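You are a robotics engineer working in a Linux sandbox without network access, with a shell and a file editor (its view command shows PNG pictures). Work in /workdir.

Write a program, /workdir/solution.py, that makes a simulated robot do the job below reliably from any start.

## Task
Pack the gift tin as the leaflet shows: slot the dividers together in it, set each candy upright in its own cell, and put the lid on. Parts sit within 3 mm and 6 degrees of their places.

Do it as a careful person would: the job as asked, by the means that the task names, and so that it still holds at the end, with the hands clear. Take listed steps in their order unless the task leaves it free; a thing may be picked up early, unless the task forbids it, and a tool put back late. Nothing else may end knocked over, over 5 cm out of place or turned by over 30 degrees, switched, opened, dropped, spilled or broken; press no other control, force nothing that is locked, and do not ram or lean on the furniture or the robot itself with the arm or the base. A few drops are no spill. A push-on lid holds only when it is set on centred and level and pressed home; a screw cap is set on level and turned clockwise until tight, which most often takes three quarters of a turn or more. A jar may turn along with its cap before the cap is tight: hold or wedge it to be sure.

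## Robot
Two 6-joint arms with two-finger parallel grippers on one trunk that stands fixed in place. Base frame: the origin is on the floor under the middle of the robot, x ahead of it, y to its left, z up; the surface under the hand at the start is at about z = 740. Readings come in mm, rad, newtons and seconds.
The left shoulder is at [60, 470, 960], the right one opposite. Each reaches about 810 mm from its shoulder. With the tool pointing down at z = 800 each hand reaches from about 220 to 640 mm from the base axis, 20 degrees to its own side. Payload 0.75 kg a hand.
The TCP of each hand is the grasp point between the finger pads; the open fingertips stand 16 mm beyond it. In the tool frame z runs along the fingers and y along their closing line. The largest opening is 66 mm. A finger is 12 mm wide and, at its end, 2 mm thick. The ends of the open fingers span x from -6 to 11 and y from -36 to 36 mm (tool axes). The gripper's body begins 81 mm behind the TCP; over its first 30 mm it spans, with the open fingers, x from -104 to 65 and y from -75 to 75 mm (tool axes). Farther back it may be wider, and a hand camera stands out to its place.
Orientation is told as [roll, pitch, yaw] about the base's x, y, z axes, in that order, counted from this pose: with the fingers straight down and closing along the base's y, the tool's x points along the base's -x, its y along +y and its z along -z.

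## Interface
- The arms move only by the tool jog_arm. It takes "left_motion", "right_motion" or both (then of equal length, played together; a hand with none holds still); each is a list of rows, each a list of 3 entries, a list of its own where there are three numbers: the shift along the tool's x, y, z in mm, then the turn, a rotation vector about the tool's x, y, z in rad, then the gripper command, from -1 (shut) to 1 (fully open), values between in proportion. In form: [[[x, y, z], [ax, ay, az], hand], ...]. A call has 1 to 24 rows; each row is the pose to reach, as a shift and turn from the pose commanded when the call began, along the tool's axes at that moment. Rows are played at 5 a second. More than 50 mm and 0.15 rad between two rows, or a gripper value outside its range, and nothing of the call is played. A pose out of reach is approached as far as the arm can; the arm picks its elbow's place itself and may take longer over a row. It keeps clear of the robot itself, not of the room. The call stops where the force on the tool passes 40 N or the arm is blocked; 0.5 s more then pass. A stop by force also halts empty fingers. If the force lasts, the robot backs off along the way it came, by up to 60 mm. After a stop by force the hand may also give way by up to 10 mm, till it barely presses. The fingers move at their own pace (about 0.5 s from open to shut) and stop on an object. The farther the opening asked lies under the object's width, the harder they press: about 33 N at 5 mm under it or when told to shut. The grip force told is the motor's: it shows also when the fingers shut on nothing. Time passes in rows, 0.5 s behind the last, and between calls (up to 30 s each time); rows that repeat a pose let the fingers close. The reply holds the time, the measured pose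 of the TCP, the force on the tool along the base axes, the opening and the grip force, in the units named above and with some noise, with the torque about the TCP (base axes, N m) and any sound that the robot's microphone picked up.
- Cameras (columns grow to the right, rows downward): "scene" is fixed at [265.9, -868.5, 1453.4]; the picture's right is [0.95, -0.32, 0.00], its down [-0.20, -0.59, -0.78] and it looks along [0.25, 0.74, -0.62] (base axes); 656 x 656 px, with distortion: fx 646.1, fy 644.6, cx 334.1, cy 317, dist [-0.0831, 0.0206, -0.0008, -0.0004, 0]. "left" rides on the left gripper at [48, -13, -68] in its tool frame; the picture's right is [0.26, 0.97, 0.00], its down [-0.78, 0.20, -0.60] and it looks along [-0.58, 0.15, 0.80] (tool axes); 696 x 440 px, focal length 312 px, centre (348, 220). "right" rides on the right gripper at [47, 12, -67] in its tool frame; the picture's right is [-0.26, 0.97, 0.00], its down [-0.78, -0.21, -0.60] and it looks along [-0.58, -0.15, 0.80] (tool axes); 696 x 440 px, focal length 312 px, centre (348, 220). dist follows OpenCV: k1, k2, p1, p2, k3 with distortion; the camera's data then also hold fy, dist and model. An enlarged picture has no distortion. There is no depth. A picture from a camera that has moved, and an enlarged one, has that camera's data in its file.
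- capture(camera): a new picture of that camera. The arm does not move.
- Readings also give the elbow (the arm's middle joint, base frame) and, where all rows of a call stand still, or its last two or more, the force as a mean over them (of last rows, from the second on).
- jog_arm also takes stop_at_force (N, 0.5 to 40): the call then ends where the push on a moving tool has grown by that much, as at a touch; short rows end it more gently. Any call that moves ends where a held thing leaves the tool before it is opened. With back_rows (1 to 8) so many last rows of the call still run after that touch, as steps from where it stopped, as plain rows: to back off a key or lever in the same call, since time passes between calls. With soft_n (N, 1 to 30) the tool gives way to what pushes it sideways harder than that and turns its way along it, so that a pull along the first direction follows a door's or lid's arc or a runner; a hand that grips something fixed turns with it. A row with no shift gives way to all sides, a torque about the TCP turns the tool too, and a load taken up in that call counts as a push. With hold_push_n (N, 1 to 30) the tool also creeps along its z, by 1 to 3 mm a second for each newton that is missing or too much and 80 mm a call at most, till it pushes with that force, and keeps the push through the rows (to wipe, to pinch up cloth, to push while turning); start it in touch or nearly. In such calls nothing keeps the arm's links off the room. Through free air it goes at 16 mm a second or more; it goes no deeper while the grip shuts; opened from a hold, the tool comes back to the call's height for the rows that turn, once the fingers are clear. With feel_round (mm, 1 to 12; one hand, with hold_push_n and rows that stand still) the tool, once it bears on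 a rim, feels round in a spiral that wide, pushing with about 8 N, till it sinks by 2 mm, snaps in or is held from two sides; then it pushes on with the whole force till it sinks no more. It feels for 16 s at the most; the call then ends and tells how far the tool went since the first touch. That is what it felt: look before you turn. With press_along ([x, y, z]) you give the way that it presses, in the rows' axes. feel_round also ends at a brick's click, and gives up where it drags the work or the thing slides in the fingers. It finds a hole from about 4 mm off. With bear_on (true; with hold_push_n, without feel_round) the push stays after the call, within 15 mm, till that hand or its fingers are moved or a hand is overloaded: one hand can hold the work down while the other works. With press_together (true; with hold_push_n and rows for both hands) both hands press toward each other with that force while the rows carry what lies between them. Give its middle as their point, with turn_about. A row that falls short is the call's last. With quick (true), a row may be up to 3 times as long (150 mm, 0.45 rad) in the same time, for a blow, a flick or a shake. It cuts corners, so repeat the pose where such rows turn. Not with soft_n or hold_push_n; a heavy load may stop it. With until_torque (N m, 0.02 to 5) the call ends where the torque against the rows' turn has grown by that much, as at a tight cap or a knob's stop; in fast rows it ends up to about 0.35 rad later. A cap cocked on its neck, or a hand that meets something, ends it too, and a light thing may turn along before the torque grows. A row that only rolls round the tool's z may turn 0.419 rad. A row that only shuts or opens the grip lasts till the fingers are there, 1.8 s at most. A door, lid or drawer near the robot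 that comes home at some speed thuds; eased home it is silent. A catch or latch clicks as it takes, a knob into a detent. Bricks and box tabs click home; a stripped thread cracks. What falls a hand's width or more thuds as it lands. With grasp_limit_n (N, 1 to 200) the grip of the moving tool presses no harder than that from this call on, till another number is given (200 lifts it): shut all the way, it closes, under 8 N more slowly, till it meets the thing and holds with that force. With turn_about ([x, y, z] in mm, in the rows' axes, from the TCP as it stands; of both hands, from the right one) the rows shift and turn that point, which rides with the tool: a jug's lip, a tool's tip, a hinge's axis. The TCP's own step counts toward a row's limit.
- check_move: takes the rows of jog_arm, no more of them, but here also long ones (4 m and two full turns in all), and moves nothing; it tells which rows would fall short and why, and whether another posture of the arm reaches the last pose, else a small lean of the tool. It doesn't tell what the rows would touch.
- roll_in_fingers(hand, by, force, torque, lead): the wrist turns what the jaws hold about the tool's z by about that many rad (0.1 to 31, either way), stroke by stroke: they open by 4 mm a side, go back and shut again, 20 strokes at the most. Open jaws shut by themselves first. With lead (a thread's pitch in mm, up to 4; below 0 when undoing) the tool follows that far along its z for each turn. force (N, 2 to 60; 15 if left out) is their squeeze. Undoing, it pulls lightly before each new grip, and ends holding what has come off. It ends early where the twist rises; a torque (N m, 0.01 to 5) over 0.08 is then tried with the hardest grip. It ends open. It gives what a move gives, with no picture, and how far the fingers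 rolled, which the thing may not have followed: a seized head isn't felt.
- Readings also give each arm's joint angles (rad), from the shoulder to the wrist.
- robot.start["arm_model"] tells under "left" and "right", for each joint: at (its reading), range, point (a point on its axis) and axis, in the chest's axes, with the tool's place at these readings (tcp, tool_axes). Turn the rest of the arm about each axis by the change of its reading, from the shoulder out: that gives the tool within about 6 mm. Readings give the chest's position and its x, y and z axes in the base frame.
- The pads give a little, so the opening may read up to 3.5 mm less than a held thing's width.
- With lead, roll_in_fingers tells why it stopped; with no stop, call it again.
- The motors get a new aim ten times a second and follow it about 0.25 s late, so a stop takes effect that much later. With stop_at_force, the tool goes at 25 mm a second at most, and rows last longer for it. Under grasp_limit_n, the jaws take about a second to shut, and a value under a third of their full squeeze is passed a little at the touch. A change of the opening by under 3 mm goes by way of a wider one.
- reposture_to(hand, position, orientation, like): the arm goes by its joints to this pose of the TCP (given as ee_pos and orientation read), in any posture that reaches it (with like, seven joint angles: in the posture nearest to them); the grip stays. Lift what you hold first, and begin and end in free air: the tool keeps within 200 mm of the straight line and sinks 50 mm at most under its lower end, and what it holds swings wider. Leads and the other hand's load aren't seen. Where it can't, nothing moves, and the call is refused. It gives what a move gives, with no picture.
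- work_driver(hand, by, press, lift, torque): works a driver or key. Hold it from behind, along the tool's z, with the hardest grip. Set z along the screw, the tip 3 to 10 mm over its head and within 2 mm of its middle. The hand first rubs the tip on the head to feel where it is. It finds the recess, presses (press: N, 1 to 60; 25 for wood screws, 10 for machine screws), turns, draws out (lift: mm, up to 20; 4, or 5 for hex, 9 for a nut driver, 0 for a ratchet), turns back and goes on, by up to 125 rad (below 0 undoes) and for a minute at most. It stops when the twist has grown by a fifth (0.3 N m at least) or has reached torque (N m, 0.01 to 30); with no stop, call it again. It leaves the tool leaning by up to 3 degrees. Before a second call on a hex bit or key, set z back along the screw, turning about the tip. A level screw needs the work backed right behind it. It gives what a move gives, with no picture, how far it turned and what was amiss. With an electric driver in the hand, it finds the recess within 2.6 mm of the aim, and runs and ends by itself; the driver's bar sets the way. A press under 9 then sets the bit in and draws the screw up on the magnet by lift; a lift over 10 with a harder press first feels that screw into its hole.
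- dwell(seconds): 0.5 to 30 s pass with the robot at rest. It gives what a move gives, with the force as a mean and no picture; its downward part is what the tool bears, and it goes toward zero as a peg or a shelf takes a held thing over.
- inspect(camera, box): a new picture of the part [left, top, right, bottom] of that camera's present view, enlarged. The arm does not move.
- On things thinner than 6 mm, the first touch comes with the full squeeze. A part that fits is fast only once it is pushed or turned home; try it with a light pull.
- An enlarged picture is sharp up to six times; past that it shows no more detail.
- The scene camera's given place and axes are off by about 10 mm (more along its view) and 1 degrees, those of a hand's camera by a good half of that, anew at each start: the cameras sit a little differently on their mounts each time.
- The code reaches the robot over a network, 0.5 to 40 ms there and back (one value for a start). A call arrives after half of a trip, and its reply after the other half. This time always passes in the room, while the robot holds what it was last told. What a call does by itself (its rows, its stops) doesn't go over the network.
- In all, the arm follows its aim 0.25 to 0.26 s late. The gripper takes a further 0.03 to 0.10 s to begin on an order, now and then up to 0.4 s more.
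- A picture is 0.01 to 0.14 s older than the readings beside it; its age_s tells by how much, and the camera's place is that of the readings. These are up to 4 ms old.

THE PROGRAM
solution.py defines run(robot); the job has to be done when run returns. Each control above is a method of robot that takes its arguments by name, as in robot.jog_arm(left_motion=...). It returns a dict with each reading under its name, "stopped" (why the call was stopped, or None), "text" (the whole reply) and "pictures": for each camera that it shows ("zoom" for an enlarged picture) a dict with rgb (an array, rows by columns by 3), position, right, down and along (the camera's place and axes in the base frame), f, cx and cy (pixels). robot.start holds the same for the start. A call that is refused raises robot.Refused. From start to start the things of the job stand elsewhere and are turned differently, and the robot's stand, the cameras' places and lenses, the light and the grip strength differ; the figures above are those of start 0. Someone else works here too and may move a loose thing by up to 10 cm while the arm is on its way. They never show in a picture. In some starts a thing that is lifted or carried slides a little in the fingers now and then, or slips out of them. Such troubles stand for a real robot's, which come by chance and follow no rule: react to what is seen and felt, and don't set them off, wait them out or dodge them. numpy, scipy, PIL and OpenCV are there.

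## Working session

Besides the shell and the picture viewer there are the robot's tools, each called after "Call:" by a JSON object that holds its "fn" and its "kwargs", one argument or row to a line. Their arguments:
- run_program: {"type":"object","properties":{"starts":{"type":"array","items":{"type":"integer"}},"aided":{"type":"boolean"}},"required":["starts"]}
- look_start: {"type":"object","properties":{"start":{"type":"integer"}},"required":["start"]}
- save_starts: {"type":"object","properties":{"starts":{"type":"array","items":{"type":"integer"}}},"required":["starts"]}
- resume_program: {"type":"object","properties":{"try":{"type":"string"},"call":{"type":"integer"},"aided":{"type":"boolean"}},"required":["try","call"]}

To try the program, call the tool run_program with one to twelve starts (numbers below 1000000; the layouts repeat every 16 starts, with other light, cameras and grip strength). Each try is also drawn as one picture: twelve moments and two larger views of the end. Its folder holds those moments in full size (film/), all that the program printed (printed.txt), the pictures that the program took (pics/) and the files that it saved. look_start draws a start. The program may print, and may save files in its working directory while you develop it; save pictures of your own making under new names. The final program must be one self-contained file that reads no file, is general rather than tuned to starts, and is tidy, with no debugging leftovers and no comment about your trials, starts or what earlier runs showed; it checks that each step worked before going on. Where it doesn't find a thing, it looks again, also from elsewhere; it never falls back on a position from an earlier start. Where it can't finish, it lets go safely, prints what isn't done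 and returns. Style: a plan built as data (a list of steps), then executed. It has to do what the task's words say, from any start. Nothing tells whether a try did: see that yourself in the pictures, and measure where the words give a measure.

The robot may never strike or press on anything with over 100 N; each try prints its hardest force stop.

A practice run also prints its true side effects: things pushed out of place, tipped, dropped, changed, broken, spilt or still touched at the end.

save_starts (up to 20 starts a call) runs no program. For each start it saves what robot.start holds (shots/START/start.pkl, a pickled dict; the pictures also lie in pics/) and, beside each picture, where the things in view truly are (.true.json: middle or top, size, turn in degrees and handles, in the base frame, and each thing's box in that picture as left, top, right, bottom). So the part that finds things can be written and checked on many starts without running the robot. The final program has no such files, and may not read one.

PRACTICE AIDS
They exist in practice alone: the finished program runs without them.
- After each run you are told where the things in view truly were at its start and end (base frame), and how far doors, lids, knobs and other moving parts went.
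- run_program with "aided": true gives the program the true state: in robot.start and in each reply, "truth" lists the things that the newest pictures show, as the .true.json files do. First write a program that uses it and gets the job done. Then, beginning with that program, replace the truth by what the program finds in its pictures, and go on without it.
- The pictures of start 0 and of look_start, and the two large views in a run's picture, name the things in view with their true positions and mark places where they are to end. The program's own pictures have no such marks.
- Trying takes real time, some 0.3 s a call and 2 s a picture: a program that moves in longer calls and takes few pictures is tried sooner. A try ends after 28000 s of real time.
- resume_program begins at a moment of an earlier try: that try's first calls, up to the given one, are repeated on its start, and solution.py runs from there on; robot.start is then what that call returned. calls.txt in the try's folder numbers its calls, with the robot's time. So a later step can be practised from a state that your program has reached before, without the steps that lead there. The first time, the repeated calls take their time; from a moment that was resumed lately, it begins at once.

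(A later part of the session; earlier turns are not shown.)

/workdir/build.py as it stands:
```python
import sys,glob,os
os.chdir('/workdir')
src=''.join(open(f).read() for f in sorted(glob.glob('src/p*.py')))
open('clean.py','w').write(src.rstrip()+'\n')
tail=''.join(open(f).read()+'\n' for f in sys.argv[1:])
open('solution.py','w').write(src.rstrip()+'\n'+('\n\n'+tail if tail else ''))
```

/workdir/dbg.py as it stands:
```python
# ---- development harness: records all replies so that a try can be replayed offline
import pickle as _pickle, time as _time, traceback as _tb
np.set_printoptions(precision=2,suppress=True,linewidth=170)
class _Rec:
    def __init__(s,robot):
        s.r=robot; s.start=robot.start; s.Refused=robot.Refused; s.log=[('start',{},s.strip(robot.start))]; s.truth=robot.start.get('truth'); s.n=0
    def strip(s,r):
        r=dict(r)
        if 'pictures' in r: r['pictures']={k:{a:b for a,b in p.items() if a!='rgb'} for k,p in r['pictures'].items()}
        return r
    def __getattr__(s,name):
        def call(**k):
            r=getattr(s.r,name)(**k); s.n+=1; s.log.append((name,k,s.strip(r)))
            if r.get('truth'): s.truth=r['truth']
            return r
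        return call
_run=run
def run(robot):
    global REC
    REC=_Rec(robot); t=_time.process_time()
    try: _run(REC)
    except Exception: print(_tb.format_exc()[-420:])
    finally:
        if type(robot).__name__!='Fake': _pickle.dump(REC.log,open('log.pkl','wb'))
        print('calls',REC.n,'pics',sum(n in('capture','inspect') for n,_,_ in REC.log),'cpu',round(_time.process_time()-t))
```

View /workdir/tmp/a.png

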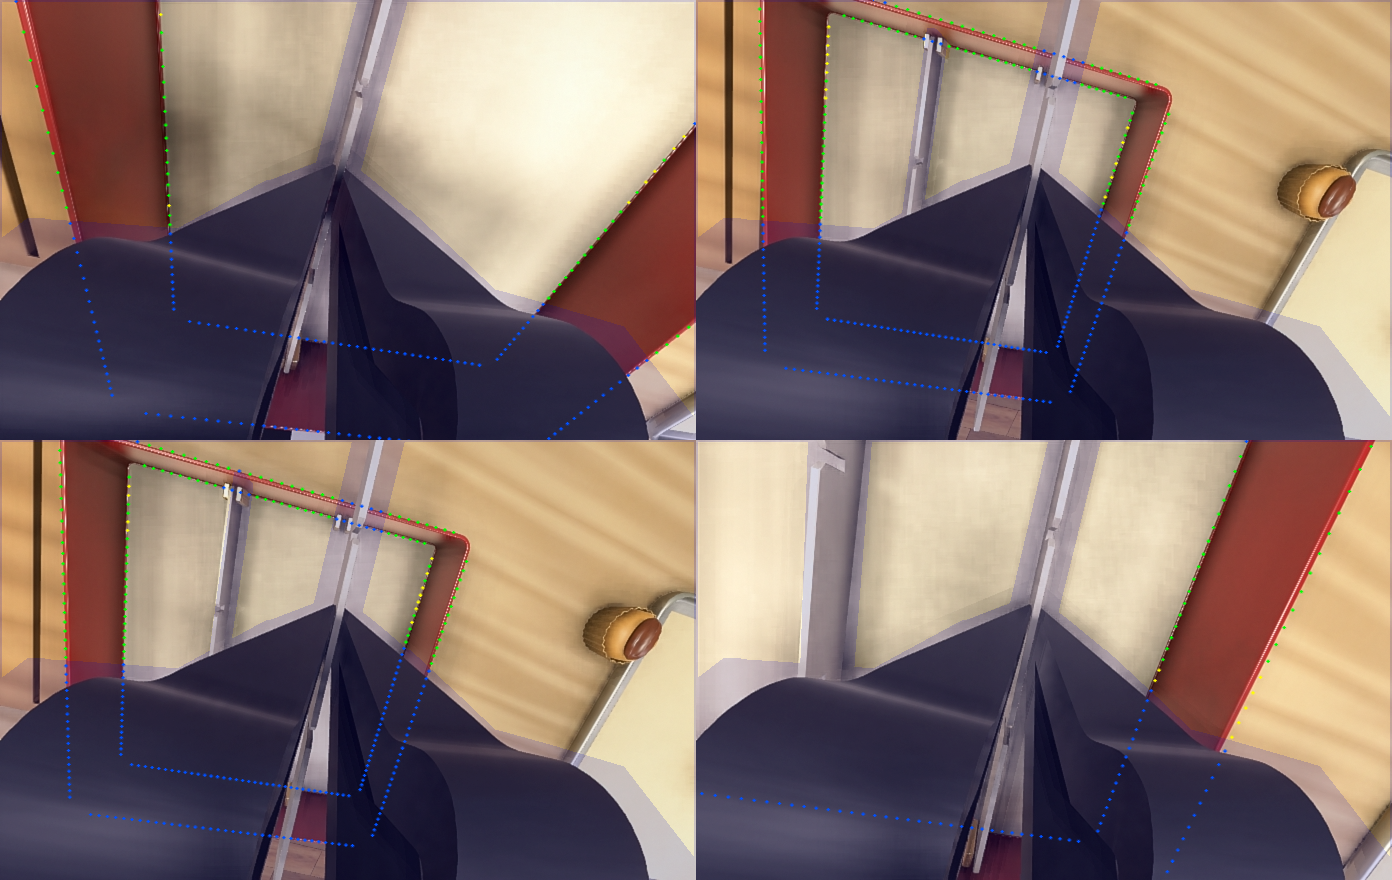

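```bash
cd /workdir; ls; wc -l src/*.py dev_run.py dbg.py build.py; cat src/p1_geometry.py src/p2_arm.py
```

```text
__pycache__
build.py
clean.py
dbg.py
dev.py
dev_run.py
fits.py
kin0.py
lib0.py
notes.sh
pics
replay.py
runs
shots
solution.py
src
start0
sub.py
tmp
tools.py
vis0.py
  116 src/p1_geometry.py
  259 src/p2_arm.py
  241 src/p3_vision.py
  172 src/p4_parts.py
   78 src/p5_calibration.py
  144 src/p6_world.py
   96 src/p6z_planner.py
  408 src/p7_job.py
   39 dev_run.py
   25 dbg.py
    6 build.py
 1584 total
"""Pack the gift tin: slot the dividers, set the nine candies, press the lid on.

The joint readings of these arms are some degrees off, so each arm first calibrates itself from
pictures of the tin.  Every part is then measured again just before it is gripped, in the hand
and after it is set down.  Lengths are in mm and angles in rad; a pose is a 4 x 4 matrix.
"""
import copy
import functools
import itertools
import math
from dataclasses import dataclass, field

import cv2
import numpy as np
from numpy.linalg import inv, norm

DEG = math.pi / 180
TABLE = 740.0
HALF_TURN = np.diag([-1.0, -1.0, 1.0, 1.0])


class Trouble(Exception):
    """An action did not come out as planned."""


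# ---------------------------------------------------------------------------------- geometry

def rotv(vector):
    return cv2.Rodrigues(np.asarray(vector, float))[0]


def spin(axis, angle):
    """Rotation about one of the coordinate axes."""
    i, j = (axis + 1) % 3, (axis + 2) % 3
    R = np.eye(3)
    R[i, i] = R[j, j] = math.cos(angle)
    R[j, i] = math.sin(angle)
    R[i, j] = -R[j, i]
    return R


def frame(position=(0, 0, 0), rotation=None):
    T = np.eye(4)
    T[:3, 3] = position
    if rotation is not None:
        T[:3, :3] = rotation
    return T


def flat(x, y, z, yaw=0.0):
    return frame((x, y, z), spin(2, yaw))


def nudge(motion):
    """Pose from a shift and a rotation vector; twist is its inverse."""
    return frame(motion[:3], rotv(motion[3:]))


def twist(T):
    return np.r_[T[:3, 3], cv2.Rodrigues(T[:3, :3])[0].ravel()]


def gap(A, B):
    """Shift and turn that lead from B to A, along the base axes."""
    return twist(frame(A[:3, 3] - B[:3, 3], A[:3, :3] @ B[:3, :3].T))


def blend(A, B, share):
    step = gap(B, A) * share
    return frame(A[:3, 3] + step[:3], rotv(step[3:]) @ A[:3, :3])


def apply(T, points):
    return np.asarray(points, float) @ T[:3, :3].T + T[:3, 3]


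def unit(vectors):
    return vectors / (norm(vectors, axis=-1, keepdims=True) + 1e-12)


def yaw_of(T):
    return math.atan2(T[1, 0], T[0, 0])


def tilt_of(T):
    return math.acos(min(1.0, T[2, 2]))


def levelled(T, z=None):
    return flat(T[0, 3], T[1, 3], T[2, 3] if z is None else z, yaw_of(T))


def raised(T, height):
    return frame((0, 0, height)) @ T


def apart(A, B):
    """Horizontal distance of two poses."""
    return norm(A[:2, 3] - B[:2, 3])


def corners(xs, ys, zs):
    return np.array(list(itertools.product(xs, ys, zs)), float)


def pointing_down(yaw, lean=0.0, sway=0.0):
    """Tool axes: fingers down and leaning towards the heading yaw, the camera behind them."""
    return spin(2, yaw) @ spin(1, -lean) @ spin(0, sway) @ np.diag([-1.0, 1.0, -1.0])


def slopes(function, x, steps):
    """Value and Jacobian of a function by forward differences."""
    value = function(x)
    return value, np.column_stack([(function(x + d) - value) / d.sum() for d in np.diag(steps)])


# -------------------------------------------------------------------------------------- arms

UPPER_ARM, ELBOW_OFFSET, FOREARM, HAND = 300.0, 60.0, 300.0, 200.5
FLANGE = np.array([[0, 0, 1.0], [0, 1, 0], [-1, 0, 0]])
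JOINT_LOW = np.array([-2.9, -0.9, 0.42, -1.45, 0.1, -2.93])
JOINT_HIGH = np.array([2.9, 1.21, 2.75, 1.45, 2.1, 2.93])
FULL_OPENING = 66.0
TIP = 17.5      # how far the fingertips stand beyond the tool point

# Calibration: joint offsets, sag of shoulder and elbow, base shift, link lengths, camera mount.
CALIBRATION_SPREAD = np.r_[[2.5 * DEG] * 6, [0.5 * DEG] * 2, [4.0] * 3, [1.5] * 2,
                           [8.0] * 3, [0.7 * DEG] * 3]
POSE_STEPS = np.array([0.01] * 3 + [1e-4] * 3)

# Cross-sections of a finger: tool z, least and greatest x, inner and outer face from the pad.
FINGER = np.array([[TIP, -4.5, 5.7, 0, 2], [-10, -14.5, 11.5, 0, 14.2], [-35, -23.5, 17, 3, 22],
                   [-45, -30, 25, 4, 29], [-62, -30, 25, 4, 29]])


def finger_points(opening, sign, levels):
    x0, x1, y0, y1 = (np.interp(-levels, -FINGER[:, 0], FINGER[:, k]) for k in range(1, 5))
    return np.vstack([np.column_stack([x, sign * (opening / 2 + y), levels])
                      for x in (x0, (x0 + x1) / 2, x1) for y in (y0, y1)])


@functools.cache
def hand_points(opening):
    """Points on the fingers, the camera and the gripper's body, in the tool frame."""
    levels = np.r_[np.arange(TIP, -22, -2.5), -28, -35, -45, -62]
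    return np.vstack([finger_points(opening, 1, levels), finger_points(opening, -1, levels),
                      [(x, y, z) for x, z in ((40, -66), (58, -58), (72, -76)) for y in (-27, 0, 27)],
                      corners(np.linspace(-104, 65, 6), np.linspace(-75, 75, 5), (-81, -150))])


def forward(q, stretch=(0, 0)):
    """Tool pose relative to the shoulder."""
    R = spin(2, q[0]) @ spin(1, q[1])
    elbow = R @ (ELBOW_OFFSET, 0, UPPER_ARM + stretch[0])
    R = R @ spin(1, q[2] - math.pi / 2)
    wrist = elbow + R[:, 0] * (FOREARM + stretch[1])
    R = R @ spin(0, q[3]) @ spin(1, q[4]) @ spin(0, q[5]) @ FLANGE
    return frame(wrist + R[:, 2] * HAND, R)


def inverse(T, stretch=(0, 0)):
    """Joint angles, elbow up, for a tool pose relative to the shoulder; stretched if too far."""
    x, y, z = T[:3, 3] - HAND * T[:3, 2]
    upper, fore = math.hypot(ELBOW_OFFSET, UPPER_ARM + stretch[0]), FOREARM + stretch[1]
    crook = math.atan2(ELBOW_OFFSET, UPPER_ARM + stretch[0])
    span = min(max(math.sqrt(x * x + y * y + z * z), 50), upper + fore - 1e-6)
    waist = math.atan2(y, x)
    shoulder = (math.atan2(math.hypot(x, y), z) - crook
                - math.acos((upper ** 2 + span ** 2 - fore ** 2) / (2 * upper * span)))
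    elbow = crook + math.pi - math.acos((upper ** 2 + fore ** 2 - span ** 2) / (2 * upper * fore))
    M = (spin(2, waist) @ spin(1, shoulder + elbow - math.pi / 2)).T @ T[:3, :3] @ FLANGE.T
    return np.array([waist, shoulder, elbow, math.atan2(M[1, 0], -M[2, 0]),
                     math.acos(min(1.0, M[0, 0])), math.atan2(M[0, 1], M[0, 2])])


def deflection(q, calibration):
    """How far the joints truly stand from their readings."""
    elbow, wrist = math.sin(q[1] + 0.2), math.sin(q[1] + q[2])
    sag = calibration[6:8] * (elbow + 0.6 * wrist, wrist)
    return calibration[:6] + (0, sag[0], sag[1], 0, 0, 0)


def lag(q, sense):
    """How far the joints trail their command, by their weight and by friction in this sense."""
    reach = norm(apply(forward(q), (0, 0, -HAND))[:2]) / 100
    sag, friction = np.array([[0, -5.7 - 4 * reach, -5.5, 0, 0, 0], [2, 4 + 3 * reach, 4, 1.5, 1.5, 2]])
    return (sag + sense * friction) / 1000


class Arm:
    """One arm: its calibrated kinematics, its motions and its camera."""

    def __init__(self, robot, side):
        start = robot.start
        self.robot, self.side = robot, side
        shoulder = np.add(start['arm_model'][side]['point'][1], np.round(start['chest position']))
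        self.base = frame(shoulder)
        self.calibration = np.zeros(len(CALIBRATION_SPREAD))
        self.opening = FULL_OPENING
        self.sense, self.free_pushes = 1, []    # of the elbow, and force readings, on the way down
        self.read(start)
        self.command = forward(self.q)      # in the robot's own terms, relative to the shoulder
        self.mount = inv(self.base @ forward(self.q)) @ camera_pose(start['pictures'][side])

    def read(self, reply):
        roll, pitch, yaw = reply[self.side + '_orientation']
        axes = spin(2, yaw) @ spin(1, pitch) @ spin(0, roll) @ pointing_down(0)
        self.q = inverse(inv(self.base) @ frame(reply[self.side + '_ee_pos'], axes))
        self.width, self.push = reply[self.side + '_gripper_width'], reply[self.side + '_wrist_force'][2]

    # kinematics

    def tool_at(self, q, calibration=None):
        c = self.calibration if calibration is None else calibration
        return frame(c[8:11]) @ self.base @ forward(q + deflection(q, c), c[11:13])

    def camera_mount(self, calibration=None):
        return self.mount @ nudge((self.calibration if calibration is None else calibration)[13:])

    def camera_at(self, q, calibration=None):
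        return self.tool_at(q, calibration) @ self.camera_mount(calibration)

    @property
    def tool(self):
        return self.tool_at(self.q)

    def joints(self, T):
        """The readings at which the tool truly has this pose."""
        c = self.calibration
        q = true = inverse(frame(-c[8:11] - self.base[:3, 3]) @ T, c[11:13])
        for _ in range(2):
            q = true - deflection(q, c)
        return q

    def slack(self, T):
        """Distance of a pose from the nearest limit of the joints; below zero if out of reach."""
        q = self.joints(T)
        return min((q - JOINT_LOW).min(), (JOINT_HIGH - q).min())

    def bearing(self, point):
        return math.atan2(point[1] - self.base[1, 3], point[0] - self.base[0, 3])

    # motions

    def play(self, commands, **options):
        """Send commanded poses as rows, at the present opening."""
        poses = [self.command]
        for T in commands:
            last, step = poses[-1], gap(T, poses[-1])
            count = math.ceil(max(norm(step[:3]) / 48, norm(step[3:]) / 0.145, 0.5))
            poses += [blend(last, T, k / count) for k in range(1, count + 1)]
        grip = 2 * self.opening / FULL_OPENING - 1
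        for k in range(0, len(poses) - 1, 24):
            steps = [twist(inv(poses[k]) @ T).tolist() for T in poses[k + 1:k + 25]]
            rows = [[step[:3], step[3:], grip] for step in steps]
            reply = self.robot.jog_arm(**{self.side + '_motion': rows}, **options)
            self.read(reply)
            if reply['stopped'] or 'out of reach' in reply['text']:
                self.command = forward(self.q)
                raise Trouble(f'the {self.side} arm stopped: {reply["stopped"] or "out of reach"}')
        self.command = commands[-1]

    def anchor(self):
        """Replace the unknown command that holds the arm at the start by a known one."""
        position = (self.base @ forward(self.q))[:3, 3] + (0, 0, 15)
        self.read(self.robot.reposture_to(hand=self.side, position=position.tolist(), orientation=[0, 0, 0],
                                          like=list(self.robot.start[self.side + '_joint angles'])))
        self.command = inv(self.base) @ frame(position, pointing_down(0))

    def follow(self, path):
        """Go through joint positions, leading each joint by its lag."""
        sense, commands = np.zeros(6), []
        for last, q in zip([self.q] + path, path):
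            sense = np.where(abs(q - last) > 0.0005, np.sign(q - last), sense)
            commands.append(forward(q + lag(q, sense)))
        self.play(commands + commands[-1:])

    def through(self, poses, step=32.0):
        """Move the tool along straight lines from pose to pose, by at most step mm a row."""
        path = []
        for start, end in zip([self.tool] + poses, poses):
            way = gap(end, start)
            count = math.ceil(max(norm(way[:3]) / step, norm(way[3:]) / 0.13, 0.5))
            path += [self.joints(blend(start, end, k / count)) for k in range(1, count + 1)]
        self.follow([np.clip(q, JOINT_LOW, JOINT_HIGH) for q in path])

    def aim(self, T, tolerance):
        """Come down on a pose, each joint from the same side, till the axes are within tolerance."""
        target = T
        for _ in range(8):
            q = self.joints(target)
            above = self.joints(raised(target, 8)) + np.array([1, -1, 0, 1, 0, 1]) * 0.008
            self.follow([above, above, (above + q) / 2, q])
            error = gap(T, self.tool)
            SETTLE('aim', error)
            if norm(error[3:] * (0.6, 0.6, 1)) < tolerance and norm(error[:3]) < 4:
                return
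            target = frame(target[:3, 3] + 0.6 * error[:3], rotv(0.6 * error[3:]) @ target[:3, :3])

    def shift(self, way, rolls=(0, 0), **options):
        """Shift the command by a vector and roll it to these angles; other turns unsettle the arm."""
        step = forward(self.joints(frame(way) @ self.tool))[:3, 3] - forward(self.q)[:3, 3]
        self.play([frame(step) @ self.command @ flat(0, 0, 0, roll * DEG) for roll in rolls], **options)

    def arc(self, T):
        """How far the tool goes outwards for each mm that it sinks while the elbow keeps still."""
        wrist = apply(inv(self.base) @ T, (0, 0, -HAND))
        return wrist[2] / norm(wrist[:2])

    def poise(self, T, height, tolerance):
        """Stand over a pose, ready to glide down on it, a little to the side that glide corrects."""
        above = raised(T, height)
        self.sense, self.free_pushes = (1 if self.arc(above) > 0 else -1), []
        outward = spin(2, self.bearing(T[:3, 3]))[:, 0]
        self.aim(frame(self.sense * outward) @ above, tolerance)

    def glide(self, T, force=3.0):
        """Sink to a position in short stages, each of which makes up for the drift of the last.

        No stage turns the elbow back, for its friction would throw the tool off.  Tells whether
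        the tool got there; if it meets something, it bears on it with about this force.
        """
        axes, shortfall = spin(2, self.bearing(T[:3, 3])), 0
        while shortfall < 2 * force:
            height, error = self.tool[2, 3], (T[:3, 3] - self.tool[:3, 3]) @ axes
            SETTLE('glide', gap(T, self.tool), self.push)
            if error[2] > -0.8:
                return True
            drop = 1.5 if shortfall > 0.5 or self.load > 1.5 else np.clip(-0.4 * error[2], 2, 6)
            out, across = np.clip(0.6 * error[:2] * (abs(error[:2]) > 0.25), -1.5, 1.5)
            arc = self.arc(self.tool)
            self.shift(axes @ (np.clip(out, *sorted((arc * drop, (arc - 0.25 * self.sense) * drop))), across, -drop))
            shortfall = max(0, shortfall + 0.7 * drop - (height - self.tool[2, 3]))
            if len(self.free_pushes) < 3:
                self.free_pushes.append(self.push)
            elif self.load > force:
                break
        SETTLE('touch', gap(T, self.tool), self.push)
        return False

    @property
    def load(self):
        """The force with which the sinking tool bears on something."""
        return self.push - np.median(self.free_pushes or [self.push])

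    def rise(self, height):
        """Go straight up, taking up the joints' friction first."""
        self.through([raised(self.tool, 1.5), raised(self.tool, 4), raised(self.tool, height)], 10)

    def set_opening(self, opening, **options):
        self.opening = opening
        self.play([self.command] * 2, **options)

    # camera

    def sees(self, T, points):
        """The share of these points that lies within the picture when the tool has this pose."""
        local = apply(inv(T @ self.camera_mount()), points)
        return (abs(local[:, :2]) < local[:, 2:] * (1.0, 0.62)).all(1).mean()

    def look(self, around=None):
        """Take a picture, enlarged round the given points if there are any."""
        camera = self.camera_at(self.q)
        if around is None:
            picture = self.robot.capture(camera=self.side)['pictures'][self.side]
        else:
            box = zoom_box(self.robot.start['pictures'][self.side], apply(inv(camera), around))
            picture = self.robot.inspect(camera=self.side, box=box)['pictures']['zoom']
        view = View(picture, camera, self.q)
        for sign, k in itertools.product((1, -1), range(len(FINGER) - 1)):
            levels = np.linspace(FINGER[k, 0], FINGER[k + 1, 0], 5)
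            view.hide(apply(self.tool, finger_points(self.width, sign, levels)), margin=1.5)
        return view
```

```bash
cd /workdir; cat src/p7_job.py
```

```text
# ------------------------------------------------------------------------------ moving and seeing

class Workcell:
    """Both arms and what they know of the things on the table."""

    def __init__(self, robot):
        self.robot = robot
        self.left, self.right = self.arms = [Arm(robot, side) for side in ('left', 'right')]
        self.calibration = Calibration(self.arms)
        self.tin, self.parts = None, []
        self.held = None        # the transfer under way, with its grip as last measured

    def other(self, arm):
        return self.right if arm is self.left else self.left

    def loose(self, kind):
        return [part for part in self.parts if part.kind == kind and not part.packed]

    def contents(self):
        return [part for part in self.parts if part.packed]

    def carried_by(self, arm):
        return self.held.part if self.held and self.held.arm is arm else None

    def stance(self, arm, bearing, radius, height):
        """Tool pose at a radius from the shoulder; bearings count towards the other arm."""
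        yaw = bearing * DEG * (1 if arm is self.right else -1)
        position = arm.base[:3, 3] + spin(2, yaw) @ (radius, 0, TABLE + height - arm.base[2, 3])
        return frame(position, pointing_down(yaw))

    def park(self, arm):
        home = self.stance(arm, -8, 280, 230)
        if apart(arm.tool, home) > 40:
            self.travel(arm, home)

    def travel(self, arm, goal):
        """Go up, over whatever is in between and down to a pose; a held part stays level."""
        load, points = self.carried_by(arm), hand_points(arm.opening)
        start, end = arm.q, arm.joints(goal)
        count = math.ceil(max(norm(gap(goal, arm.tool)[:3]) / 15, abs(end - start).max() / 0.06, 1))
        poses = [arm.tool_at(start + (end - start) * k / count) for k in range(count + 1)]
        if load:
            points = np.vstack([points, apply(inv(self.held.grip), load.hull())])
            poses = [upright(T, self.held.grip) for T in poses]
        others = [part for part in self.parts if part is not load]
        floor = TABLE + (50 if others else 70)
        for T in poses:
            body = apply(T, points)
            low = body[:, 2].min()
            while floor < TABLE + 200 and clearance(body + (0, 0, max(0, floor - low)), others) < 12:
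                floor = max(floor, low) + 3
        poses = [raised(T, max(0, floor - apply(T, points)[:, 2].min())) for T in poses]
        arm.through([poses[0], *poses[::2], poses[-1], poses[-1], goal])

    def viewpoints(self, arm, target, distances):
        """Tool poses from which the camera has a point in clear view."""
        poses, hand = [], hand_points(FULL_OPENING)
        for turn, lean, sway, distance in itertools.product(
                range(-150, 151, 30), (-25, -10, 10, 25), (-20, 0, 20), distances):
            axes = pointing_down(arm.bearing(target) + turn * DEG, lean * DEG, sway * DEG)
            T = frame(target - axes @ apply(arm.camera_mount(), np.array([0, -0.16, 1]) * distance), axes)
            body = apply(T, hand)
            if arm.slack(T) > 0.1 and body[:, 2].min() > TABLE + 70 and body[:, 0].max() < 690:
                poses.append(T)
        return poses

    def overview(self, arm, near, points):
        """Take a picture of all these points from a pose that is much like the given one."""
        heading, leans = -unit(near[:3, 0] * (1, 1, 0)), [0] if self.carried_by(arm) else range(-40, 21, 5)
        poses = [frame(near[:3, 3] - back * heading + (0, 0, up), near[:3, :3] @ spin(1, -lean * DEG))
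                 for back in range(-60, 181, 15) for up in range(60, 181, 20) for lean in leans]
        poses = [T for T in poses if arm.slack(T) > 0.05]
        if not poses:
            raise Trouble(f'the {arm.side} camera cannot get a good view')
        self.travel(arm, min(poses, key=lambda T: norm(arm.joints(T) - arm.joints(near)) - 8 * arm.sees(T, points)))
        return arm.look()

    # the survey

    def measure_fingers(self, arm):
        for opening in (28.0, FULL_OPENING):
            arm.set_opening(opening)
            view = arm.look()
            seen = fit_fingers(view, arm.tool, arm.width)
            if seen.share > 0.7:
                self.calibration.add_fingers(arm, view, seen)

    def scan(self, arm):
        self.park(self.other(arm))
        shots = []
        for radius, bearings, height in ((250, (0, 45), 290), (400, (60, 32, 4), 250), (520, (0, 25, 48), 190)):
            for bearing in bearings:
                self.travel(arm, self.stance(arm, bearing, radius, height))
                shots.append((arm, arm.look()))
        return shots

    def move_tin(self, pose):
        """Note a new pose of the tin; what is packed goes along."""
        pose = pose if (inv(self.tin.pose) @ pose)[0, 0] > 0 else pose @ HALF_TURN
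        for part in self.contents():
            part.pose = pose @ inv(self.tin.pose) @ part.pose
        self.tin.pose = pose

    def find_tin(self, view):
        """The tin in a picture that shows all of it, wherever it may have gone."""
        yaws = yaw_of(self.tin.pose) + np.arange(-44, 45, 4) * DEG
        guesses = [self.tin.pose, search([view], TIN_PATTERN, around(self.tin.pose, 130), yaws, 4)[0]]
        if not self.calibration.places:
            guesses.append(guesses[1] @ flat(0, 0, 0, 90 * DEG))
        return best(fit([view], guess, tin_outline, spread_of(15, 15, 4, 4), (24, 16, 10, 6, 4, 2, 1.5))
                    for guess in guesses)

    def calibrate(self, arm, count):
        """Learn an arm's errors from the views of the tin that teach the most."""
        self.park(self.other(arm))
        arm.opening = FULL_OPENING
        for _ in range(count):
            poses = self.viewpoints(arm, raised(self.tin.pose, 20)[:3, 3], (230, 310, 390))
            if not poses:
                return
            self.travel(arm, max(poses, key=lambda T: self.calibration.doubt(arm, T, self.tin.pose)))
            view = arm.look()
            seen = self.find_tin(view)
            if seen.share > 0.72 and seen.matched > 100:
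                self.move_tin(self.calibration.add_tin(arm, view, seen))

    def find_parts(self, shots):
        """Rebuild the list of loose things from pictures of the whole table."""
        for arm, view in shots:
            view.pose = arm.camera_at(view.joints)
        views = [view.without([self.tin]) for _, view in shots]
        lid, tray, rack, foot = (search(views, pattern, area, np.radians(yaws), pitch)[0]
                                 for pattern, area, yaws, pitch in FURNITURE)
        parts = [self.tin, Part('lid', lid), Part('tray', tray), Part('rack', rack),
                 Part('leaflet', foot @ frame(rotation=spin(1, LEAFLET_LEAN)) @ frame((50, 0, 0)))]
        parts += [Part(kind, rack @ frame((0, y, RACK_FLOOR))) for kind, y in RACK_SLOTS]
        self.parts = parts + find_candies(views, WORK_AREA, parts) + self.contents()

    def survey(self):
        for arm in self.arms:
            arm.anchor()
            self.measure_fingers(arm)
        shots = self.scan(self.left) + self.scan(self.right)
        found = [search([view], TIN_PATTERN, WORK_AREA, np.arange(0, 180, 6) * DEG, 6) for _, view in shots]
        self.tin = Part('tin', max(found, key=lambda entry: entry[1])[0])
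        for arm in sorted(self.arms, key=lambda arm: apart(arm.base, self.tin.pose)):
            self.calibrate(arm, 6)
            for view in (view for taker, view in shots if taker is arm):
                view.pose = arm.camera_at(view.joints)
                seen = fit([view], self.tin.pose, tin_outline, spread_of(8, 8, 2, 2), (12, 8, 4, 2, 1.5))
                if seen.share > 0.8 and seen.matched > 100:
                    self.move_tin(self.calibration.add_tin(arm, view, seen))
        self.find_parts(shots)

    # close looks

    def sight_tin(self, view):
        """Correct the tin's pose from a close picture."""
        if self.held:
            self.held.part.pose = self.held.arm.tool @ inv(self.held.grip)
        view = view.without(self.contents() + ([self.held.part] if self.held else []))
        seen = fit([view], levelled(self.tin.pose, TABLE), tin_outline, spread_of(2, 1, 0.3, 0.7), (6, 4, 3, 2, 1.5))
        FIT('tin', seen, levelled(self.tin.pose, TABLE))
        if seen.share < 0.6 or seen.matched < 20:
            raise Trouble('the tin is not where it was')
        self.move_tin(seen.pose)

    def sight(self, part, view):
        """Correct the pose of a part from a close picture."""
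        if part is self.tin:
            return self.sight_tin(view)
        if part.kind in CANDIES:
            guess = part.pose if part.packed else standing(part.pose, self.parts)
            seen = fit_candy([view], guess, part.kind, 12, 30)
            LOG('   kind', candy_kind(view, seen.pose))
        elif part.kind in DIVIDER_LENGTH:
            seen = fit_divider([view], part.pose, part.kind, 10, 0.3 if part.packed else 2)
        else:
            seen = fit([view], part.pose, lid_outline, spread_of(5, 1, 0.3, 3), (10, 6, 4, 2, 1))
        FIT(part.kind, seen, part.pose)
        if seen.share < 0.5:
            raise Trouble(f'the {part.kind} is not where it was')
        part.pose = seen.pose if part.packed else levelled(seen.pose)

    def sight_held(self):
        """Correct the grip from a picture of the part in the hand."""
        arm, part = self.held.arm, self.held.part
        part.pose = arm.tool @ inv(self.held.grip)
        if part.kind in CANDIES:
            view = arm.look(apply(part.pose, part.hull() * 1.3)).unmasked()
            seen = fit_candy([view], part.pose, part.kind, 6, 15)
        else:
            seen = fit([arm.look()], part.pose, lid_outline, spread_of(2, 2, 3, 3), (6, 4, 2, 1))
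        FIT('held', seen, part.pose)
        if seen.share > 0.5:
            part.pose = seen.pose
            self.held.grip = inv(part.pose) @ arm.tool

    def offset(self, part, place):
        """Shift and turn of a part from a place in the tin, in the axes of that place."""
        T = inv(self.tin.pose @ place) @ part.pose
        return twist(T if T[0, 0] > 0 else T @ HALF_TURN)

    def sits(self, part):
        """Whether a packed part is at its place, with a margin for the errors of measuring."""
        offset = self.offset(part, part.place)
        LOG('   sits', part.kind, offset * (1, 1, 1, 57, 57, 57))
        turn = 0 if part.kind == 'truffle' else abs(offset[5])
        return norm(offset[:2]) < 2.2 and turn < {'long divider': 1.2, 'short divider': 3}.get(part.kind, 4) * DEG


# ----------------------------------------------------------------------------------- the job

class Packer(Workcell):

    def pick(self, transfer):
        arm, part, handling = transfer.arm, transfer.part, HANDLING[transfer.part.kind]
        self.park(self.other(arm))
        if part.kind in DIVIDER_LENGTH:
            arm.opening = 40
            self.sight(part, self.overview(arm, part.pose @ transfer.grip, apply(part.pose, part.hull() * (1.1, 1, 1))))
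        arm.opening = approach_opening(part)
        self.travel(arm, raised(part.pose @ transfer.grip, handling.hover))
        if part.kind not in DIVIDER_LENGTH:
            self.sight(part, arm.look())
        grip = part.pose @ transfer.grip
        arm.poise(grip, handling.hover, 0.7 * DEG)
        if not arm.glide(grip) and arm.tool[2, 3] > grip[2, 3] + 3:
            raise Trouble(f'the fingers met something on the way to the {part.kind}')
        before = arm.tool
        arm.set_opening(0, grasp_limit_n=handling.squeeze)
        LOG('   gripped', part.kind, arm.width, twist(inv(grip) @ before) * (1, 1, 1, 57, 57, 57), twist(inv(before) @ arm.tool)[:3])
        if abs(arm.width - handling.width) > 5:
            raise Trouble(f'the {part.kind} is not in the fingers')
        part.place, transfer.grip = None, centred(inv(part.pose) @ arm.tool, part.kind)
        self.held = transfer
        arm.rise(45 if self.tin.margin(part.pose[:3, 3]) < 0 and part is not self.tin else 25)

    def release(self):
        held, self.held = self.held, None
        held.part.pose, held.part.place = levelled(held.arm.tool @ inv(held.grip), held.goal[2, 3]), held.place
        LOG('   put', held.part.kind, twist(inv(held.goal) @ held.arm.tool @ inv(held.grip)) * (1, 1, 1, 57, 57, 57), held.arm.load)
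        held.arm.set_opening(HANDLING[held.part.kind].release)
        held.arm.rise(50)

    def destination(self):
        """The tool pose that brings the held part to its goal."""
        if self.held.place is not None:
            self.held.goal = self.tin.pose @ self.held.place
        return self.held.goal @ self.held.grip

    def set_down(self):
        """Stand the held part on the table or on the floor of the tin."""
        held, arm = self.held, self.held.arm
        rise = 24 if held.place is None else TIN_HEIGHT + 10
        self.travel(arm, raised(self.destination(), rise))
        if held.place is not None:
            self.sight_held()
            self.sight_tin(arm.look())
        final = self.destination()
        arm.poise(final, rise, 0.7 * DEG)
        arm.glide(raised(final, -3), 2.5)
        if arm.tool[2, 3] > final[2, 3] + 6:
            raise Trouble(f'the {held.part.kind} met something on the way down')

    def astray(self):
        """How far the held divider lies to the side of its slots."""
        offset = twist(inv(self.held.goal) @ self.held.arm.tool @ inv(self.held.grip))
        return abs(offset[1]) + abs(offset[5]) * (TIN[0] if self.held.part.kind == 'long divider' else CELL[1] / 2)

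    def slot_in(self):
        """Lower a divider askew past the rim, then square into its slots, wiggling where it catches."""
        arm, rise = self.held.arm, TIN_HEIGHT + 16
        self.sight_tin(self.overview(arm, self.destination(), apply(self.tin.pose, self.tin.hull() * (0.9, 0.9, 1))))
        final = self.destination()
        self.travel(arm, raised(final, rise))
        arm.poise(final, rise, 0.4 * DEG)
        arm.glide(raised(final, TIN_HEIGHT + 3))
        ENDS(self, 'rim')
        askew = math.degrees(gap(final, arm.tool)[5])
        arm.shift((0, 0, 0), (12, 12))
        arm.glide(raised(final, TIN_HEIGHT - 7))
        arm.shift((0, 0, 0), [-12 - askew] * 2)
        ENDS(self, 'inside')
        arm.glide(raised(final, 22))
        ENDS(self, 'gate')
        if self.astray() > 1.9:
            raise Trouble('the divider is off its slots')
        for swing in (1.5, 2, 2.5, 3, 0):
            arm.glide(raised(final, -3), 4)
            ENDS(self, 'touch')
            if arm.tool[2, 3] < final[2, 3] + 3.5 or not swing:
                break
            arm.shift((0, 0, 0), swing * np.array([1, 1, -1, -1, 0, 0]))
            ENDS(self, 'wiggled')
        else_height = arm.tool[2, 3] - final[2, 3]
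        if else_height > 3.5:
            raise Trouble('the divider does not go in')
        arm.glide(raised(final, -5), 7)
        ENDS(self, 'home')
        self.sight_tin(arm.look())
        self.destination()
        ENDS(self, 'seen')
        if self.astray() > 2.8:
            raise Trouble('the divider went past its slots')

    def press_on(self):
        """Set the lid on the tin and press it home."""
        arm, rise = self.held.arm, 30
        self.travel(arm, raised(self.destination(), rise))
        self.sight_held()
        final = self.destination()
        self.travel(arm, raised(final, rise))
        arm.look()
        arm.poise(final, rise, 0.4 * DEG)
        for force in (4, 4, 8, 14, 20, 28):
            arm.glide(raised(final, -25), force)
            LOG('   lid', twist(inv(self.held.goal) @ arm.tool @ inv(self.held.grip)) * (1, 1, 1, 57, 57, 57), arm.load)
            arm.look()

    def transfer(self, transfer):
        if transfer is None:
            raise Trouble('no grip reaches both places')
        kind = transfer.part.kind
        LOG('transfer', transfer.arm.side, kind, transfer.part.pose[:2, 3], '->', transfer.goal[:2, 3], 'lean', round(-math.degrees(math.asin(transfer.grip[2, 0]))), transfer.arm.joints(transfer.goal @ transfer.grip))
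        self.pick(transfer)
        lower = self.slot_in if kind in DIVIDER_LENGTH else self.press_on if kind == 'lid' else self.set_down
        for attempt in range(6):
            try:
                lower()
                return self.release()
            except Trouble as trouble:
                LOG('TROUBLE', trouble)
                if not self.held or abs(transfer.arm.width - HANDLING[kind].width) > 5:
                    raise
                transfer.arm.rise(50)
                if 'tin' in str(trouble):
                    self.calibrate(self.other(transfer.arm), 2)
                    self.park(self.other(transfer.arm))
        raise Trouble(f'the {kind} cannot be set down')

    def bring_tin(self):
        station = stations(self.tin, self.arms, self.parts)[0]
        if station is self.tin.pose:
            return
        for candy in in_the_way(station, self.parts):
            self.transfer(plan_restaging(self.arms, candy, [], self.parts + [Part('tin', station)]))
        self.transfer(plan_transfer(self.arms, self.tin, [station], self.parts))
        for arm in self.arms:
            self.calibrate(arm, 5)

    def bring(self, parts, place):
        """Take the handiest of these parts to a place in the tin; returns the transfer."""
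        goals = turned(parts[0].kind, self.tin.pose @ place)
        options = [plan_transfer(self.arms, part, goals, self.parts) for part in parts]
        if not any(options):
            self.transfer(plan_restaging(self.arms, parts[0], goals, self.parts))
            options = [plan_transfer(self.arms, parts[0], goals, self.parts)]
        chosen = max(options, key=lambda option: option.score if option else -math.inf)
        if chosen:
            chosen.place = inv(self.tin.pose) @ chosen.goal
        self.transfer(chosen)
        return chosen

    def pack(self, kind, column, row):
        place = flat(column * CELL[0], row * CELL[1], TIN_FLOOR, 90 * DEG * (kind == 'short divider'))
        parts = [part for part in self.contents() if part.kind == kind and apart(part.place, place) < 1]
        while not (parts and self.sits(parts[0])):
            if not parts + self.loose(kind):
                raise Trouble(f'no {kind} is in sight')
            done = self.bring(parts or self.loose(kind), place)
            parts, view = [done.part], done.arm.look()
            self.sight_tin(view)
            self.sight(done.part, view)
            HOOK('packed', self, done)

    def close(self):
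        self.bring(self.loose('lid'), flat(0, 0, TIN_HEIGHT - 10))

    def recover(self):
        for arm in self.arms:
            if arm.tool[2, 3] < TABLE + 100:
                arm.rise(50)
        self.held = None
        for arm in self.arms:
            self.park(arm)
            arm.set_opening(FULL_OPENING)
        self.calibrate(min(self.arms, key=lambda arm: apart(arm.base, self.tin.pose)), 2)
        self.find_parts(self.scan(self.left) + self.scan(self.right))


PLAN = [
    ('survey',),
    ('bring_tin',),
    ('pack', 'long divider', 0, 0.5), ('pack', 'long divider', 0, -0.5),
    ('pack', 'short divider', 0.5, 0), ('pack', 'short divider', -0.5, 0),
    ('pack', 'praline', -1, 1), ('pack', 'praline', -1, 0), ('pack', 'praline', 1, 0), ('pack', 'praline', 1, -1),
    ('pack', 'chocolate', 1, 1), ('pack', 'chocolate', -1, -1),
    ('pack', 'divinity', 0, 1), ('pack', 'divinity', 0, -1),
    ('pack', 'truffle', 0, 0),
    ('close',),
]


def run(robot):
    packer = Packer(robot)
    for action, *arguments in PLAN:
        getattr(packer, action)(*arguments)
```

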